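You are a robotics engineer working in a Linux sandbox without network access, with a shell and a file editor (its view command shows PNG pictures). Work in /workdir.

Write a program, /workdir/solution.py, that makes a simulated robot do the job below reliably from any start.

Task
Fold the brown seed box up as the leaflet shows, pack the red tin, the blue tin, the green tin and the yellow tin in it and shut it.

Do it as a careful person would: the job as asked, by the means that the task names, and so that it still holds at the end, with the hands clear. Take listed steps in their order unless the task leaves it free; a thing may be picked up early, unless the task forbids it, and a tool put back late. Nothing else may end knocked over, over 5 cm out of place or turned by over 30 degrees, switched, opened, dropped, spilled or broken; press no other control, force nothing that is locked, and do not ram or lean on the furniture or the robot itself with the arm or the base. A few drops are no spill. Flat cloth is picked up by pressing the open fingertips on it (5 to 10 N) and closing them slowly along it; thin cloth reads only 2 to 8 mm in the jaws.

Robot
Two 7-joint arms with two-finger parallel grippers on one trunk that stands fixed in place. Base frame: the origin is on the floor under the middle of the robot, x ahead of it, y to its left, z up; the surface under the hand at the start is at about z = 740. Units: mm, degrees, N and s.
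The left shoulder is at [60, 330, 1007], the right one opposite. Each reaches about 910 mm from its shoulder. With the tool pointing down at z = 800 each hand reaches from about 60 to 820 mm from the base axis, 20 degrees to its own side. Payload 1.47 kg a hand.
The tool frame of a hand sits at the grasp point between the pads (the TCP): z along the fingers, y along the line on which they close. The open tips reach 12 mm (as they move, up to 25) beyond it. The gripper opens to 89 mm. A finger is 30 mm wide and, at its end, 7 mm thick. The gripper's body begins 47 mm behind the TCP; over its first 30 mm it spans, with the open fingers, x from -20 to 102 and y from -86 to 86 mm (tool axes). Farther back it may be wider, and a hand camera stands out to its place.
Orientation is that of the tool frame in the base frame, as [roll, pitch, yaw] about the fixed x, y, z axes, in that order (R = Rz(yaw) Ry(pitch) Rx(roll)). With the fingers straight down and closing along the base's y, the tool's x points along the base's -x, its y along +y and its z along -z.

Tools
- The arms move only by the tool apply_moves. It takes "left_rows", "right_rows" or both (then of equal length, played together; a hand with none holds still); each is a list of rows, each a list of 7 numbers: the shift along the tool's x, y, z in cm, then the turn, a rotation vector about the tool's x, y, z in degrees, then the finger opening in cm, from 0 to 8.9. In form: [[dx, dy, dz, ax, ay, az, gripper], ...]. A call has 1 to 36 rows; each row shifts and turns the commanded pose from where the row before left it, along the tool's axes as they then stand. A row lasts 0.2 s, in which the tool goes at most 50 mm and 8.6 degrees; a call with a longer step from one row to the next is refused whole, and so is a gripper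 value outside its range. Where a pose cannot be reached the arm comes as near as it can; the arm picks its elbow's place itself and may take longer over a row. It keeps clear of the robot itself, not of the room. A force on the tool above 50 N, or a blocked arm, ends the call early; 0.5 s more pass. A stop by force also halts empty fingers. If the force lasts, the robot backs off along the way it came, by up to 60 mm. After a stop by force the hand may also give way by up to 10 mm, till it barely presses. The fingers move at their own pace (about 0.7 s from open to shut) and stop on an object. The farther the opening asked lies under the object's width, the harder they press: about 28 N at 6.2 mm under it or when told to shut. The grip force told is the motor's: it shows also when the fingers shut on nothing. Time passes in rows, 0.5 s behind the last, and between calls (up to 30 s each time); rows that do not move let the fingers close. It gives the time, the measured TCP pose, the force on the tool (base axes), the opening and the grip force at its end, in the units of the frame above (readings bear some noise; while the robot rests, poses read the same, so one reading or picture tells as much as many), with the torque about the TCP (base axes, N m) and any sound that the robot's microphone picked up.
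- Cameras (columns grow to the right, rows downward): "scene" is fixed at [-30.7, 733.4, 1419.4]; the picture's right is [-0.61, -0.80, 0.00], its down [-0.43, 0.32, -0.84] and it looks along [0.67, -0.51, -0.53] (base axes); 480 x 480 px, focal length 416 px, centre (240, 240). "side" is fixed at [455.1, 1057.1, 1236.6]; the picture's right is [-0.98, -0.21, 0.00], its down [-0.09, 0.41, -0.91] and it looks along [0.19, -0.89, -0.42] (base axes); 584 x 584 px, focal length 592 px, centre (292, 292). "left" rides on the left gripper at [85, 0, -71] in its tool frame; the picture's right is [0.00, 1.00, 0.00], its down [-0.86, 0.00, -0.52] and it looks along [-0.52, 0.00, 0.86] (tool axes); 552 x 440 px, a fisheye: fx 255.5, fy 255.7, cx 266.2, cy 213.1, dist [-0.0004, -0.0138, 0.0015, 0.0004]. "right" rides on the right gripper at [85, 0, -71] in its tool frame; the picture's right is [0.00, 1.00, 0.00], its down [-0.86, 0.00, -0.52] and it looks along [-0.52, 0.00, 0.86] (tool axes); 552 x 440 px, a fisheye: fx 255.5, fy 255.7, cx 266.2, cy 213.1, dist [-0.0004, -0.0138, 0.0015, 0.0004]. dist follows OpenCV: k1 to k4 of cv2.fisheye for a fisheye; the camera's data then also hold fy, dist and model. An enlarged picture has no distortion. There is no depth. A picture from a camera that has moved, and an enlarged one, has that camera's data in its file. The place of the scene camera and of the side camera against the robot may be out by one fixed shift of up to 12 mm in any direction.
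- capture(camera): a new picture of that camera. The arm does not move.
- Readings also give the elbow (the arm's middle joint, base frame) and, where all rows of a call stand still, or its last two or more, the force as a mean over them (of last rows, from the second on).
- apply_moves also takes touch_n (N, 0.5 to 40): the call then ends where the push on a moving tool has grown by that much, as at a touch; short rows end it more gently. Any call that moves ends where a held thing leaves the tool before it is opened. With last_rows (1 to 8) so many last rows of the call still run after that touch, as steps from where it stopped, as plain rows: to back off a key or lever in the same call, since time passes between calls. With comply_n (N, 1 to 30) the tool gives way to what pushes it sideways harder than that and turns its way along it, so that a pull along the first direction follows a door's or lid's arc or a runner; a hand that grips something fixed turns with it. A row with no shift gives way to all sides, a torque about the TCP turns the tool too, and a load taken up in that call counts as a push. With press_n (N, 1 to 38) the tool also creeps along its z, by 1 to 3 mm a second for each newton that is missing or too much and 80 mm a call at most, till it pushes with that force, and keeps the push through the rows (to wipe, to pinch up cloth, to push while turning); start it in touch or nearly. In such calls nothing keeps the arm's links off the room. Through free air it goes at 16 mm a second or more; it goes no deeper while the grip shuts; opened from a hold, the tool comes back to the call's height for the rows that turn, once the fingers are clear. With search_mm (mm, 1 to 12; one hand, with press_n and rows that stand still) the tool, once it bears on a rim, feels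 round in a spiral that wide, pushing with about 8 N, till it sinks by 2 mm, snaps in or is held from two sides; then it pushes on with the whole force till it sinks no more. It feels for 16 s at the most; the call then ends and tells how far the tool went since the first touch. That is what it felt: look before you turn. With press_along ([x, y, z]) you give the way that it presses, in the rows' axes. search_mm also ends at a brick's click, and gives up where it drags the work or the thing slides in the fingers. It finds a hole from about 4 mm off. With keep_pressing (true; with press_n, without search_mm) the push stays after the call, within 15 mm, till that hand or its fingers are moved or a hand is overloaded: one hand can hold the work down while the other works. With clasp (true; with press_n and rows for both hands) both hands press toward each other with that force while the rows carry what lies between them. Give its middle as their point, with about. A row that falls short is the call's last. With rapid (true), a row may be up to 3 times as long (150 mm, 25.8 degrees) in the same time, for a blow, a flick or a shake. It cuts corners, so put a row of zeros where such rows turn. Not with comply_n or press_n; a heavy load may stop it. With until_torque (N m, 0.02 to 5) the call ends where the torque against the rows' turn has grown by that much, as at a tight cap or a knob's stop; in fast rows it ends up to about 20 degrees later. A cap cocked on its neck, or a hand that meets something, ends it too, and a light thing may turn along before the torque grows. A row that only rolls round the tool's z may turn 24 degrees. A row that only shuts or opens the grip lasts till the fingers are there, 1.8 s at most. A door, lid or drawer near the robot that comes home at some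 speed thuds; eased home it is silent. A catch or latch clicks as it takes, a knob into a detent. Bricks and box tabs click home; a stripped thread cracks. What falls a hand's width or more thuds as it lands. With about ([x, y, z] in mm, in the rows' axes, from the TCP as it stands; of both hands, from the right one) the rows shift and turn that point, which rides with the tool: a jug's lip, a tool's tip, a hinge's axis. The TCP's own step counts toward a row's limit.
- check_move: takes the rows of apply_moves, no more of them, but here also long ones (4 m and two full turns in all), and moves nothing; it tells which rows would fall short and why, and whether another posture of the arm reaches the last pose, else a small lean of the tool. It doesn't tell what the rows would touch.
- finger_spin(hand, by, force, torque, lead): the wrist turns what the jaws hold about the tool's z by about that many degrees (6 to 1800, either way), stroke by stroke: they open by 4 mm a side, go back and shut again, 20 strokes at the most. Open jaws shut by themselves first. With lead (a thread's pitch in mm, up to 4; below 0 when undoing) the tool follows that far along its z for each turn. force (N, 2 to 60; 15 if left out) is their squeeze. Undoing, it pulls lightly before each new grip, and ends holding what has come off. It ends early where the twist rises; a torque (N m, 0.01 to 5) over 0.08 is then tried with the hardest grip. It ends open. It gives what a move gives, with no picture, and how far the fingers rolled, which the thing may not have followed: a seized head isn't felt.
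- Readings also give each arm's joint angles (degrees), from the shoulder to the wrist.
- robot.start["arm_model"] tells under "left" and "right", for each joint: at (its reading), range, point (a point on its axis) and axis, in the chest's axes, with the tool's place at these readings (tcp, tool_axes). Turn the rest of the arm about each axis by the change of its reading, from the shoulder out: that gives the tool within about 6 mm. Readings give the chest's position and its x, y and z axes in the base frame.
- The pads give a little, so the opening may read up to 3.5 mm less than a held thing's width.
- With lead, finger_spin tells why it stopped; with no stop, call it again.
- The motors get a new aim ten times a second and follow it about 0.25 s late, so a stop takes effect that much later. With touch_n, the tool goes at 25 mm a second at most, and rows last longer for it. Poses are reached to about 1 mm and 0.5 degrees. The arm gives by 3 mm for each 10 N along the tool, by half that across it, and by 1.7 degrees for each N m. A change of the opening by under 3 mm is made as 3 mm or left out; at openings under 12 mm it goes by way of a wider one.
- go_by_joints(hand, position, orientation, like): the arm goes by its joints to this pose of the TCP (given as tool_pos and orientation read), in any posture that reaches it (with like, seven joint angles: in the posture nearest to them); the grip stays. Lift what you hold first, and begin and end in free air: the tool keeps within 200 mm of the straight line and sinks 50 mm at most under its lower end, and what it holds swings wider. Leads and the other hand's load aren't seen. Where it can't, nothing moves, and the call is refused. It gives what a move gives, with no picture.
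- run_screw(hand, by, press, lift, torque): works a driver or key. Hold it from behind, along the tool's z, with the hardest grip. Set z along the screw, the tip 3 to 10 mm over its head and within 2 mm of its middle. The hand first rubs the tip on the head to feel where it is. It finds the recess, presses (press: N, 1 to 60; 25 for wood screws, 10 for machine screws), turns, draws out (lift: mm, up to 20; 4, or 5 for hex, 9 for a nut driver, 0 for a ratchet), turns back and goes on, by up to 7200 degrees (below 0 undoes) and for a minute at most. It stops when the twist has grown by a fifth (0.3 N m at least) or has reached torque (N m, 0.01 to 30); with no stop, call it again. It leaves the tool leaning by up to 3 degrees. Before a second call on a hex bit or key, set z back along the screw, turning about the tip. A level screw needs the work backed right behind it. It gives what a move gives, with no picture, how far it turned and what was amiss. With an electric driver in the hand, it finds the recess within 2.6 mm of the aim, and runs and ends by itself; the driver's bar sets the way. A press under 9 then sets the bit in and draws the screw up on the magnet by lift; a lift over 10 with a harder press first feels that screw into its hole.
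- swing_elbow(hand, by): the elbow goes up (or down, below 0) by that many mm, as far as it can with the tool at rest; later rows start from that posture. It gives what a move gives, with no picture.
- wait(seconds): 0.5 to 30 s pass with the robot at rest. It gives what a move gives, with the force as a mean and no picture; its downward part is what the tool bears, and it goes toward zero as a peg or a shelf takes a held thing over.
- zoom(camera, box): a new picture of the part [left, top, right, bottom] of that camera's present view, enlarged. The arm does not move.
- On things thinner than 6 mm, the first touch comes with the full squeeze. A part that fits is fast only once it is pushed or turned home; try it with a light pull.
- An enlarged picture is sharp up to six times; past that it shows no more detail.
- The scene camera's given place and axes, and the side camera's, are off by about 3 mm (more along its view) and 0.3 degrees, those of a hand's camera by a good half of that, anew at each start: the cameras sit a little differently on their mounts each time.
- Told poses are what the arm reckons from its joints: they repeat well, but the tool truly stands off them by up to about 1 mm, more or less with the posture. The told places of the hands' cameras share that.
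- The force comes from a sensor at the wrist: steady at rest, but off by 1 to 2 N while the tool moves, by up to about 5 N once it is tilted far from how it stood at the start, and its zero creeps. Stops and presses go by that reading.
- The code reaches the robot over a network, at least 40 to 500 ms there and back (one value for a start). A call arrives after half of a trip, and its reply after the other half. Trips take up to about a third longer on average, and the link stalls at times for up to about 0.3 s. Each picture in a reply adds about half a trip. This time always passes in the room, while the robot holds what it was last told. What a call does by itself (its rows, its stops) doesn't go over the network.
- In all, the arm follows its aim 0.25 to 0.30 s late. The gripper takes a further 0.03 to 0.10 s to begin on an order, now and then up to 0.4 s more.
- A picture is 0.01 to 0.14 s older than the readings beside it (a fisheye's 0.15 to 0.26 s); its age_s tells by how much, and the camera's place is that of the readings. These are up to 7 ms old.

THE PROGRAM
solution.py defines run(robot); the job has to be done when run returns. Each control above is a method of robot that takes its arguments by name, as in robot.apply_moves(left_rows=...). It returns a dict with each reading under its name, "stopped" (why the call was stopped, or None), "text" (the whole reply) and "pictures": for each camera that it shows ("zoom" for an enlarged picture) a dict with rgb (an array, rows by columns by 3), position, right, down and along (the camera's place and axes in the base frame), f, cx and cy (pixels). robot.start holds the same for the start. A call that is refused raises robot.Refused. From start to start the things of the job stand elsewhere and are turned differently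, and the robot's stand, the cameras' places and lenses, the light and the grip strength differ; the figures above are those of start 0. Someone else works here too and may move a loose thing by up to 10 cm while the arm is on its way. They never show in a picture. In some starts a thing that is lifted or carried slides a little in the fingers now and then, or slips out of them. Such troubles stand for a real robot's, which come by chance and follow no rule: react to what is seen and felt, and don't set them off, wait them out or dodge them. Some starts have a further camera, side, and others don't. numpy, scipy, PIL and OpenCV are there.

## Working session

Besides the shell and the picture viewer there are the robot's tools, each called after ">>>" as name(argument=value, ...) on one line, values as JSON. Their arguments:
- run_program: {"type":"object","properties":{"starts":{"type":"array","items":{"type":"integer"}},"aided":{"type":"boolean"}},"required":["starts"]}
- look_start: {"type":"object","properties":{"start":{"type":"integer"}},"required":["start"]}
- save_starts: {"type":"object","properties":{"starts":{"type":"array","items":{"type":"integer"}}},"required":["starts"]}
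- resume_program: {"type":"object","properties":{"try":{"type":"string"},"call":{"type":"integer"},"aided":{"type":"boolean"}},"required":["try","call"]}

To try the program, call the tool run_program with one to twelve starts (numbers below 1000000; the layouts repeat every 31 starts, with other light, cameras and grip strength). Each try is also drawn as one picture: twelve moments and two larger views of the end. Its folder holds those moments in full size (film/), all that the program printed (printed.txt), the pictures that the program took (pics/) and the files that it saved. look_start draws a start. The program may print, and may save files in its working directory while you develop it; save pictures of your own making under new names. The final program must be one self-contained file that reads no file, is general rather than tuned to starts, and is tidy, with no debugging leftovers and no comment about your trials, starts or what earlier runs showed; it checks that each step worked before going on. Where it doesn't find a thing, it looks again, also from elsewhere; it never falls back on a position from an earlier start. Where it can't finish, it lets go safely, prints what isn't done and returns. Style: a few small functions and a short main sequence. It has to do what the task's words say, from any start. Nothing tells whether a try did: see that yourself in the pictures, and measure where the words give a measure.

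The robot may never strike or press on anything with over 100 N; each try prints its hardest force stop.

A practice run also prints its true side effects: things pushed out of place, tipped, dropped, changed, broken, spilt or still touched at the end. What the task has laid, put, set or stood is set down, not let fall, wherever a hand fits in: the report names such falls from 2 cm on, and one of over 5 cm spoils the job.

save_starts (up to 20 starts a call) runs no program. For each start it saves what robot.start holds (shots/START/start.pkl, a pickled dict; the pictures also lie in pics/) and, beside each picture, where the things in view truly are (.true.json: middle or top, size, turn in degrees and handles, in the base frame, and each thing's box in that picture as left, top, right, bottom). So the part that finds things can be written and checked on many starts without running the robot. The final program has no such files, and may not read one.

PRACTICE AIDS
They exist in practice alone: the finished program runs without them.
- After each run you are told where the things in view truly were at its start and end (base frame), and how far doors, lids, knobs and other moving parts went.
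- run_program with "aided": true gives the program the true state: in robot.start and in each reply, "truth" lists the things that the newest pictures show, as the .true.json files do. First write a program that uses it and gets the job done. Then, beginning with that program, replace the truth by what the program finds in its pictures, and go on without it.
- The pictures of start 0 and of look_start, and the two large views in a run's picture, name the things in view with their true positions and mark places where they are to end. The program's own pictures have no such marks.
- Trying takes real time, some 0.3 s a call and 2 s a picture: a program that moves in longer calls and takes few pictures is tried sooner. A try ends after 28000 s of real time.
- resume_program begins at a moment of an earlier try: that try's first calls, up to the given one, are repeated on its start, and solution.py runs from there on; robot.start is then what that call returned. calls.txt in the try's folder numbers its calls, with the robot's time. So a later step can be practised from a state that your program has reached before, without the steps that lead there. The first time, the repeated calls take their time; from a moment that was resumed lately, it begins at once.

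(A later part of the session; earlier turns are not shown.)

```bash
cd /workdir && ls && wc -l src/* dev/shim.py && cat dev/build.sh
```

```text
__pycache__
dev
pics
runs
shots
solution.py
src
start0
view
  195 src/1_base.py
  340 src/2_see.py
  579 src/3_job.py
   73 dev/shim.py
 1187 total
#!/bin/bash
# build.sh            final file;  build.sh TRUTH(0/1) [call resume_file]  dev file
cd /workdir; cat src/1_base.py src/2_see.py src/3_job.py > solution.py
if [ -n "$1" ]; then echo -e "\nTRUTH=$1; BASE_CALL=${2:-0}" >> solution.py; cat dev/shim.py $3 >> solution.py; fi
python3 -m py_compile solution.py
```

```bash
cd /workdir && cat src/1_base.py src/2_see.py
```

```text
"""Folds the seed box up from its flat blank, packs the four tins in it and shuts it.

Card can't be picked off a bare table, so each panel is brought over the table's front edge and
lifted from below while the other hand holds the box down. Card springs back, so every crease is
folded well past the angle at which it is to rest. Units are mm, degrees and N.
"""
from contextlib import contextmanager

import cv2
import numpy as np
from scipy import ndimage
from scipy.optimize import least_squares
from scipy.spatial.transform import Rotation

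TABLE = 740.0
HANDS = ('left', 'right')
OUTWARD = {'left': 1, 'right': -1}
WRIST_MIDDLE = {'left': -30, 'right': 40}
POSTURE = {'left': [0, 0, 0, 130, 0, 55, 95], 'right': [20, 15, 15, 125, 0, 50, 120]}
X, Y, Z = np.eye(3)


class Trouble(Exception):
    """A step that could not be brought about."""


# ---------------------------------------------------------------- geometry

def unit(v):
    v = np.asarray(v, float)
    return v / np.maximum(np.linalg.norm(v, axis=-1, keepdims=True), 1e-9)


def sin(degrees):
    return np.sin(np.radians(degrees))


def cos(degrees):
    return np.cos(np.radians(degrees))


def frame(position=(0, 0, 0), axes=np.eye(3)):
    T = np.eye(4)
    T[:3, :3], T[:3, 3] = axes, position
    return T


def turn(axis, degrees, about=(0, 0, 0)):
    R = cv2.Rodrigues(unit(axis) * np.radians(degrees))[0]
    return frame(about - R @ about, R)


def moved(T, points):
    return np.asarray(points, float) @ T[:3, :3].T + T[:3, 3]


def raised(T, height):
    return frame(Z * height) @ T


def wrap(degrees):
    return (degrees + 180) % 360 - 180


def step_between(A, B):
    """The shift and the rotation vector that lead from pose A to pose B, in A's axes."""
    D = np.linalg.inv(A) @ B
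    return D[:3, 3], Rotation.from_matrix(D[:3, :3]).as_rotvec(degrees=True)


def pointing(along, camera):
    """Tool axes with the fingers along one direction and the hand's camera toward another."""
    z, y = unit(along), unit(np.cross(along, camera))
    return np.column_stack([np.cross(y, z), y, z])


def tilted(to_x, to_y, camera):
    """Tool axes of a hand that leans from the upright toward x and toward y."""
    return pointing([-sin(to_x) / cos(to_x), -sin(to_y) / cos(to_y), -1], camera)


def leaning(toward, degrees):
    """Tool axes of a hand that leans toward the side on which its camera is."""
    return pointing(-unit(toward) * sin(degrees) - Z * cos(degrees), toward)


def tip_at(point, axes, across=0, pad=0, opening=0):
    """The tool pose that puts a fingertip on a point.

    across is the place along the tip's 30 mm width; pad (1 or -1) picks one of the open fingers."""
    length = np.interp(opening, [0, 20, 30, 45, 60, 75, 89], [24.2, 25.1, 24.9, 23.3, 21, 17, 12.1])
    return frame(point - axes @ [across, pad * opening / 2, length], axes)


def swing_and_twist(hand, T):
    """A tool's lean from straight down, and its turn from the middle of the wrist's range."""
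    swing = unit(np.cross(-Z, T[:3, 2])) * np.degrees(np.arccos(np.clip(-T[2, 2], -1, 1)))
    x = Rotation.from_rotvec(-swing, degrees=True).apply(T[:3, 0])
    return np.append(swing, wrap(np.degrees(np.arctan2(x[1], x[0])) - WRIST_MIDDLE[hand]))


def wrist_path(hand, A, B):
    """Poses from A to B that turn the hand the way round that its wrist allows."""
    ends = [np.append(T[:3, 3], swing_and_twist(hand, T)) for T in (A, B)]
    return [frame(v[:3]) @ turn(v[3:6], np.linalg.norm(v[3:6])) @ turn(Z, v[6] + WRIST_MIDDLE[hand]) @ turn(X, 180)
            for v in np.linspace(*ends, 4)[1:]]


# ---------------------------------------------------------------- arms

class Arms:
    """Moves the hands through poses given in the base frame."""

    def __init__(self, robot):
        self.robot, self.now = robot, robot.start
        self.aim = {hand: self.pose(hand) for hand in HANDS}
        self.jaw = {hand: min(self.width(hand), 89) for hand in HANDS}
        self.clicks = 0

    def pose(self, hand):
        axes = Rotation.from_euler('xyz', self.now[hand + '_orientation'], degrees=True).as_matrix()
        return frame(self.now[hand + '_tool_pos'], axes)

    def force(self, hand):
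        return np.array(self.now[hand + '_wrist_force'])

    def width(self, hand):
        return self.now[hand + '_width']

    def wait(self, seconds):
        self.now = self.robot.wait(seconds=seconds)

    def rows_to(self, goals, step):
        """Rows for both hands, of equal number, that lead to one waypoint each."""
        ends = dict(self.aim)
        for hand, goal in goals.items():
            ends[hand], self.jaw[hand] = goal if isinstance(goal, tuple) else (goal, self.jaw[hand])
        steps = {hand: step_between(self.aim[hand], ends[hand]) for hand in HANDS}
        n = 1 + int(max(max(np.linalg.norm(s) / step, np.linalg.norm(r) / 8.4) for s, r in steps.values()))
        self.aim = ends
        return {hand: [[*Rotation.from_rotvec(-r * i / n, degrees=True).apply(s / n / 10).tolist(),
                        *(r / n).tolist(), float(self.jaw[hand]) / 10] for i in range(n)]
                for hand, (s, r) in steps.items()}

    def move(self, paths, step=20, **options):
        """Runs hands through lists of waypoints, each a pose or (pose, opening), by step mm a row.

        A hand without a path keeps its aim, and so its push."""
        legs = [self.rows_to(dict(zip(paths, goals)), step) for goals in zip(*paths.values())]
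        rows = {hand + '_rows': [row for leg in legs for row in leg[hand]] for hand in HANDS}
        for first in range(0, len(rows['left_rows']), 36):
            self.now = self.robot.apply_moves(**{key: rows[key][first:first + 36] for key in rows}, **options)
            self.clicks += self.now['text'].partition('heard:')[2].count('click')
            if self.now['stopped']:
                self.aim = {hand: self.pose(hand) for hand in HANDS}
                if 'as was asked' in self.now['stopped']:
                    return
                raise Trouble(self.now['stopped'])

    def travel(self, goals):
        """Takes hands to waypoints through free air, and sees that they arrive."""
        for _ in range(3):
            paths = {}
            for hand, goal in goals.items():
                T, opening = goal if isinstance(goal, tuple) else (goal, 0)
                paths[hand] = [(P, opening) for P in wrist_path(hand, self.aim[hand], T)]
            self.move(paths, step=45)
            misses = {hand: max(map(np.linalg.norm, step_between(self.aim[hand], self.pose(hand)))) for hand in goals}
            self.aim.update({hand: self.pose(hand) for hand in goals if misses[hand] > 2})
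            if max(misses.values()) <= 2:
                return
        if max(misses.values()) > 25:
            raise Trouble('a hand cannot get to where it is needed')

    def shift(self, hand, by, step=20, **options):
        self.move({hand: [frame(by) @ self.aim[hand]] * 2}, step, **options)

    def grip(self, hand, opening):
        self.move({hand: [(self.aim[hand], opening)] * 4})
        return self.width(hand)

    def press(self, hand, force, unloaded):
        """Makes a hand that is in touch push straight down with this force."""
        for wanted in (0.6 * force, force, force):
            excess = self.force(hand) - unloaded - Z * wanted
            self.shift(hand, np.clip(excess * [0.3, 0.3, 0.5], -6, 6), step=3)
        if (self.force(hand) - unloaded)[2] < force / 2:
            raise Trouble('the hand finds nothing to press on')

    def rearrange(self, hand, T):
        """Goes to a pose by the joints, into a posture far from the joints' limits."""
        angles = Rotation.from_matrix(T[:3, :3]).as_euler('xyz', degrees=True)
        self.now = self.robot.go_by_joints(hand=hand, position=T[:3, 3].tolist(), orientation=angles.tolist(),
                                           like=POSTURE[hand])
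        self.aim = {each: self.pose(each) for each in HANDS}


# ---------------------------------------------------------------- the box

def whole(right_half):
    return right_half + [(-x, y) for x, y in reversed(right_half)]


# Box axes: from the middle of the base, x to the right and y toward the lid. Each panel has its
# parent and its flat outline, anticlockwise from one end of its crease to the other.
PANELS = {
    'base': (None, whole([(81.5, -76.5), (81.5, 76.5)])),
    'front wall': ('base', whole([(-81.5, -76.5), (-81.5, -119.5)])),
    'wall top': ('front wall', whole([(-77, -119.5), (-77, -126.5)])),
    'inner wall': ('wall top', whole([(-77, -126.5), (-74.7, -165.7), (-62, -165.7), (-60, -168.7),
                                      (-28, -168.7), (-26, -165.7)])),
    'back wall': ('base', whole([(80.3, 76.5), (80.3, 119.6)])),
    'lid': ('back wall', whole([(76.3, 119.6), (76.3, 262.6)])),
    'lid flap': ('lid', whole([(71, 262.6), (60, 297.3)])),
}
FLANKS = {
    'side': ('base', [(81.5, -73.2), (122.2, -73.2), (122.2, 73.2), (81.5, 73.2)]),
    'front ear': ('side', [(83.3, -73.2), (83.3, -127.5), (110.7, -127.5), (120.5, -108), (120.5, -73.2)]),
    'back ear': ('side', [(121, 73.2), (121, 103), (111, 122), (83.3, 122), (83.3, 73.2)]),
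    'lid wing': ('lid', [(77, 125.5), (89, 131), (103, 151), (110.3, 166), (110.3, 243), (77, 256)]),
}


def flank(sign, part):
    return ('right ' if sign > 0 else 'left ') + part if part in FLANKS else part


PANELS.update({flank(sign, part): (flank(sign, parent), [(sign * x, y) for x, y in outline[::sign]])
               for part, (parent, outline) in FLANKS.items() for sign in (1, -1)})
HALF_CARD = 1.5
BALANCE = np.array([0, 60, 0])


def placed(pose):
    """The frame of a box that lies on the table at (x, y, yaw)."""
    return frame([pose[0], pose[1], TABLE]) @ turn(Z, pose[2])


def corners(panel):
    return np.array([(x, y, HALF_CARD) for x, y in PANELS[panel][1]])


def panel_frames(pose, angles):
    """The frame of each panel; the angle of the base is how far the tray is tipped onto its back wall."""
    frames = {'base': placed(pose) @ turn(-X, angles['base'], corners('back wall')[0])}
    for panel, (parent, _) in list(PANELS.items())[1:]:
        first, last = corners(panel)[[0, -1]]
        frames[panel] = frames[parent] @ turn(first - last, angles[panel], first)
    return np.array(list(frames.values()))


def borders(spacing=5):
    """Points along the flat panels' borders, with the outward normal and the panel's number for each."""
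    samples = [(point, unit(np.cross(b - a, Z)), number) for number, panel in enumerate(PANELS)
               for a, b in zip(corners(panel), np.roll(corners(panel), -1, axis=0))
               for point in np.linspace(a, b, 2 + int(np.linalg.norm(b - a) / spacing))[1:-1]]
    return [np.array(column) for column in zip(*samples)]


def blank_map():
    """The number of the panel at each square millimetre of the flat blank, or -1."""
    numbers = np.full((640, 640), -1, np.int16)
    for number, panel in enumerate(PANELS):
        cv2.fillPoly(numbers, [np.round(corners(panel)[:, 1::-1] + 320).astype(np.int32)], number)
    return numbers


BORDER, BORDER_NORMAL, BORDER_PANEL = borders()
BLANK = blank_map()


def border_points(frames, out=0, up=0):
    """The border points of the folded box, moved outward in their panel's plane and up from it."""
    T = frames[BORDER_PANEL]
    return np.einsum('nij,nj->ni', T[:, :3, :3], BORDER + out * BORDER_NORMAL + up * Z) + T[:, :3, 3]


def panel_in_sight(frames, eye, points):
    """The number of the first panel on the ray from the eye through each point, or -1."""
    depths = []
    for number, T in enumerate(np.linalg.inv(frames)):
        origin, rays = moved(T, eye), (points - eye) @ T[:3, :3].T
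        depth = (HALF_CARD - origin[2]) / (rays[:, 2] + 1e-9)
        x, y, _ = np.clip(origin + depth[:, None] * rays + 320.5, 0, 639).astype(int).T
        depths.append(np.where((BLANK[x, y] == number) & (depth > 0), depth, np.inf))
    return np.where(np.isfinite(np.min(depths, axis=0)), np.argmin(depths, axis=0), -1)


class Box:
    """Where the box was last seen, and how far each crease is folded."""

    def __init__(self):
        self.pose, self.angles = None, dict.fromkeys(PANELS, 0.0)

    def point(self, point):
        return moved(placed(self.pose), point)

    def tip(self, point, axes, across=0, pad=0, opening=0):
        """The waypoint for a fingertip on a point, all given in the box's axes."""
        return placed(self.pose) @ tip_at(point, axes, across, pad, opening), opening

    def side_of(self, hand):
        return int(np.sign(OUTWARD[hand] * sin(self.pose[2])))


# ---------------------------------------------------------------- seeing

CELL = 4.0
GROUND = np.stack(np.meshgrid(np.arange(200, 1000, CELL), np.arange(-500, 760, CELL), TABLE, indexing='ij'), -1)[:, :, 0]


def project(picture, points):
    """Columns and rows at which points appear in a picture."""
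    x, y, z = ((points - picture['position']) @ picture[axis] for axis in ('right', 'down', 'along'))
    if picture.get('model') == 'fisheye':
        r = np.hypot(x, y) + 1e-9
        angle = np.arctan2(r, z)
        scale = angle * np.polyval([*picture['dist'][::-1], 1], angle ** 2) / r
    else:
        scale = 1 / np.maximum(z, 1)
    return np.stack([picture['cx'] + picture['f'] * x * scale,
                     picture['cy'] + picture.get('fy', picture['f']) * y * scale], -1) - 0.5


def sample(image, pixels):
    """An image's values at a grid of pixel places; NaN outside of it."""
    pixels = pixels.astype(np.float32)
    return cv2.remap(image, pixels[..., 0], pixels[..., 1], cv2.INTER_LINEAR, borderValue=(np.nan,) * 3)


def shades(rgb):
    """Brightness, warmth and greenness on a log scale, so that light and colour cast are mere offsets."""
    red, green, blue = np.moveaxis(np.log(cv2.GaussianBlur(rgb.astype(np.float32), (0, 0), 0.7) + 6), -1, 0)
    return np.stack([green, red - blue, 2 * green - red - blue], -1)


class Eyes:
    """Takes pictures, with their colours told against the table top's."""

    def __init__(self, robot):
        self.robot, self.table, self.mounts = robot, {}, {}
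        for camera, picture in robot.start['pictures'].items():
            seen = sample(shades(picture['rgb']), project(picture, GROUND[60:180, 25:300])).reshape(-1, 3)
            seen = seen[seen[:, 0] > np.nanmedian(seen[:, 0]) - 0.5]
            counts, bins = np.histogram(seen[:, 1], np.arange(-0.6, 1, 0.02))
            warmth = bins[np.argmax(ndimage.gaussian_filter1d(counts * 1.0, 2))]
            self.table[camera] = np.median(seen[abs(seen[:, 1] - warmth) < 0.1], axis=0)

    def view(self, camera, picture=None):
        picture = picture or self.robot.capture(camera=camera)['pictures'][camera]
        view = {**picture, 'camera': camera, 'shades': shades(picture['rgb']) - self.table[camera]}
        return remounted(view, self.mounts.get(camera, np.zeros(6)))


def is_table(seen):
    return (abs(seen[..., 0] + 0.15) < 0.6) & (abs(seen[..., 1]) < 0.17) & (abs(seen[..., 2]) < 0.09)


def bare_table(views):
    """The cells of GROUND in which some view shows the table top."""
    return np.any([is_table(cv2.blur(sample(view['shades'], project(view, GROUND)), (3, 1))) for view in views], axis=0)


def table_edge(views):
    """The x of the table's front edge."""
    share = np.max([bare_table([view])[:, 60:260].mean(axis=1) for view in views], axis=0)
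    rise = np.convolve(share, [1] * 5 + [-1] * 5, 'same')
    return GROUND[np.argmax(rise[:100]), 0, 0] - CELL / 2


def free_room(views, box, edge):
    """For each cell of GROUND, the distance to the nearest thing on the table other than the box."""
    under_box = panel_in_sight(panel_frames(box.pose, box.angles), box.point(1e5 * Z), GROUND.reshape(-1, 3)) >= 0
    free = ndimage.binary_dilation(under_box.reshape(GROUND.shape[:2]), iterations=2)
    free |= bare_table(views) | (GROUND[..., 0] < edge + 10)
    return CELL * ndimage.distance_transform_edt(~ndimage.binary_opening(~free, iterations=3))


def before_table(view, points, edge):
    """Whether points appear in front of the table top rather than the floor."""
    eye = view['position']
    return eye[0] + (points[..., 0] - eye[0]) * (eye[2] - TABLE) / np.maximum(eye[2] - points[..., 2], 1) > edge + 4


class Contour:
    """The edges of the box that a view should show, and what it does show across each of them."""

    OFFSETS = np.arange(-16, 16.1, 0.5)

    def __init__(self, view, frames, edge, offsets=OFFSETS):
        eye, normals = view['position'], frames[:, :3, 2]
        inner, outer = border_points(frames, -2), border_points(frames, 2)
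        facing = np.sign(((eye - inner) * normals[BORDER_PANEL]).sum(axis=1))
        self.face = (-HALF_CARD * facing * np.sign(((eye - inner) * (outer - inner)).sum(axis=1)))[:, None]
        beyond = panel_in_sight(frames, eye, outer)
        self.shown = ((panel_in_sight(frames, eye, inner) == BORDER_PANEL)
                      & ((beyond < 0) | (abs((normals[beyond] * normals[BORDER_PANEL]).sum(axis=1)) < 0.9)))
        self.on_table = ((beyond < 0) & before_table(view, outer, edge))[self.shown]
        along = project(view, inner + np.cross(normals[BORDER_PANEL], outer - inner)) - project(view, inner)
        self.across = (facing[:, None] * unit(along)[:, ::-1] * [-1, 1])[self.shown]
        lines = self.pixels(view, frames)[:, None] + offsets[:, None] * self.across[:, None]
        inside, outside = (sample(view['shades'], lines + k * self.across[:, None]) for k in (-1.5, 1.5))
        step, card = inside - outside, np.clip(inside[..., 1] / 0.2, 0, 1)
        against_table = np.tanh(step[..., 1] / 0.35) * (outside[..., 0] > -1.2)
        against_other = 0.7 * np.tanh(abs(step[..., 0]) / 0.35) * ((beyond < 0)[self.shown, None] | (outside[..., 1] > 0.15))
        self.match = np.nan_to_num(card * np.maximum(0, np.where(self.on_table[:, None], against_table, against_other)))

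    def pixels(self, view, frames):
        return project(view, border_points(frames, up=self.face)[self.shown])

    def misses(self, reach):
        """How many pixels outward each edge is really seen, within about this reach, and how surely."""
        near = self.match * np.exp(-(self.OFFSETS / reach) ** 2 / 2)
        weights = self.match ** 4 * (abs(self.OFFSETS - self.OFFSETS[near.argmax(axis=1), None]) <= 3)
        return weights @ self.OFFSETS / (weights.sum(axis=1) + 1e-9), near.max(axis=1)


def remounted(view, error):
    """A view whose camera is shifted and turned a little on its mount."""
    axes = np.column_stack([view['right'], view['down'], view['along']])
    right, down, along = (axes @ cv2.Rodrigues(np.radians(error[3:]))[0]).T
    return {**view, 'position': view['position'] + axes @ error[:3], 'right': right, 'down': down, 'along': along}


def fit(model, spreads, edge, reaches=(12, 8, 5, 3, 2, 1.5, 1.5)):
    """The changes, each of about its spread, for which model(changes) = (frames, views) matches the pictures."""
    changes = np.zeros(len(spreads))
    for reach in reaches:
        frames, views = model(changes)
        nudged = [model(changes + 0.01 * nudge) for nudge in np.eye(len(changes))]
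        slopes, misses = [np.diag(1 / np.array(spreads))], [-changes / spreads]
        for i, view in enumerate(views):
            contour = Contour(view, frames, edge)
            miss, sure = contour.misses(reach)
            shifts = np.array([contour.pixels(v[i], f) for f, v in nudged]) - contour.pixels(view, frames)
            slopes.append((100 * (shifts * contour.across).sum(axis=-1) * sure).T)
            misses.append(miss * sure)
        changes += np.linalg.lstsq(np.vstack(slopes), np.concatenate(misses), rcond=None)[0]
    return changes


def fit_box(views, pose, angles, edge):
    """The pose and the angles near the given ones that match the views."""
    loose = [panel for panel in angles if angles[panel]]

    def state(changes):
        return pose + changes[:3], {**angles, **{p: angles[p] + c for p, c in zip(loose, changes[3:])}}

    return state(fit(lambda changes: (panel_frames(*state(changes)), views), [30, 30, 15] + [1] * len(loose), edge))


def agreement(views, pose, angles, edge):
    """The share of the box's outline that has card just inside it and table just outside it."""
    frames, right, wrong = panel_frames(pose, angles), 0, 0
    for view in views:
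        contour = Contour(view, frames, edge, np.zeros(1))
        open_beyond = panel_in_sight(frames, view['position'], border_points(frames, 9))[contour.shown] < 0
        pairs = contour.pixels(view, frames)[:, None] + [[-4], [4]] * contour.across[:, None]
        inside, outside = sample(view['shades'], pairs)[contour.on_table & open_beyond].swapaxes(0, 1)
        right += ((inside[:, 1] > 0.2) & is_table(outside)).sum()
        wrong += (is_table(inside) | ((inside[:, 1] > 0.25) & (outside[:, 1] > 0.25))).sum()
    return right / (right + wrong + 3)


def scan_crease(views, pose, angles, edge, panel):
    """The angle at which a panel's edges best match the views; its present one unless another is clearly better."""
    def match(angle):
        frames = panel_frames(pose, {**angles, panel: angle})
        seen = sum((Contour(view, frames, edge, np.array([-1, 0, 1])).match.max(axis=1) - 0.35).sum() for view in views)
        return seen + 4 * (abs(angle - angles[panel]) < 8)

    return float(max(range(-50 if 'ear' in panel else 0, 111, 2), key=match))


def search_box(views, angles, edge):
    """The likeliest poses of the box anywhere on the table, one for each quarter turn."""
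    points = border_points(panel_frames((0, 0, 0), angles), -4)[::7] - TABLE * Z
    levels = np.round(points[:, 2], -1)

    def card_at(height):
        seen = [(sample(view['shades'], project(view, GROUND + height * Z)), view) for view in views]
        return sum(before_table(view, GROUND + height * Z, edge) * ((s[..., 1] > 0.2) - np.float32(2) * is_table(s))
                   for s, view in seen)

    def best_at(yaw):
        cells = np.round(moved(turn(Z, yaw), points)[:, :2] / CELL).astype(int)
        score = sum(np.roll(maps[level], -cell, (0, 1)) for cell, level in zip(cells, levels))
        return score.max(), *GROUND[np.unravel_index(np.argmax(score), score.shape)][:2], yaw

    maps = {level: card_at(level) for level in set(levels)}
    return [np.array(max(best_at(yaw) for yaw in range(first, first + 90, 4))[1:]) for first in range(-180, 180, 90)]


def mount_errors(views, pose, edge):
    """How each hand's camera sits on its mount, from views of the flat blank with the hands turned two ways."""
    flat = dict.fromkeys(PANELS, 0.0)

    def errors(changes):
        return dict(zip(HANDS, changes[3:].reshape(2, 6)))

    def model(changes):
        return panel_frames(pose + changes[:3], flat), [remounted(v, errors(changes)[v['camera']]) for v in views]

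    return errors(fit(model, [30, 30, 15] + 2 * ([2] * 3 + [0.2] * 3), edge))


def ring(inner, outer):
    r = np.hypot(*np.mgrid[-outer:outer + 1, -outer:outer + 1])
    inside = (r >= inner) & (r <= outer)
    return inside / inside.sum()


def paints(seen):
    """For each tin's colour, where a view shows that paint."""
    bright, warm, green = np.moveaxis(seen, -1, 0)
    over_red, over_blue, lit = (green - warm) / 2, (green + warm) / 2, bright > -1.8
    return {'red': lit & (over_red < -0.55) & (over_blue < 0.25), 'blue': lit & (warm < -0.6) & (over_blue < -0.35),
            'green': lit & (over_red > 0.25) & (over_blue > 0.05), 'yellow': lit & (over_blue > 0.65) & (green > 0.3)}


def find_tins(view, middle, reach, top):
    """The middles of the tins' white labels within reach of a place, by the tins' colours."""
    span = np.arange(-reach, reach + 1.0)
    grid = np.stack(np.meshgrid(middle[0] + span, middle[1] + span, top, indexing='ij'), -1)[:, :, 0]
    seen = np.nan_to_num(sample(view['shades'], project(view, grid)), nan=-3)
    palest = np.exp(seen[..., 0] - np.maximum(0, (seen[..., 2] + abs(seen[..., 1])) / 2))
    label, rim = (cv2.filter2D(palest, -1, ring(*radii)) for radii in ((12, 19), (20, 25)))
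    contrast = (label - rim) / (label + 0.3)
    peaks = (contrast == ndimage.maximum_filter(contrast, 35)) & (contrast > 0.22) & (label > 0.9)
    shares = {colour: cv2.filter2D(mask.astype(np.float32), -1, ring(19, 27)) * peaks
              for colour, mask in paints(seen).items()}
    most = np.max(list(shares.values()), axis=0)
    best = {colour: np.unravel_index(np.argmax(share * contrast * (share == most)), most.shape)
            for colour, share in shares.items()}
    return {colour: grid[cell] for colour, cell in best.items() if shares[colour][cell] > 0.08}
```

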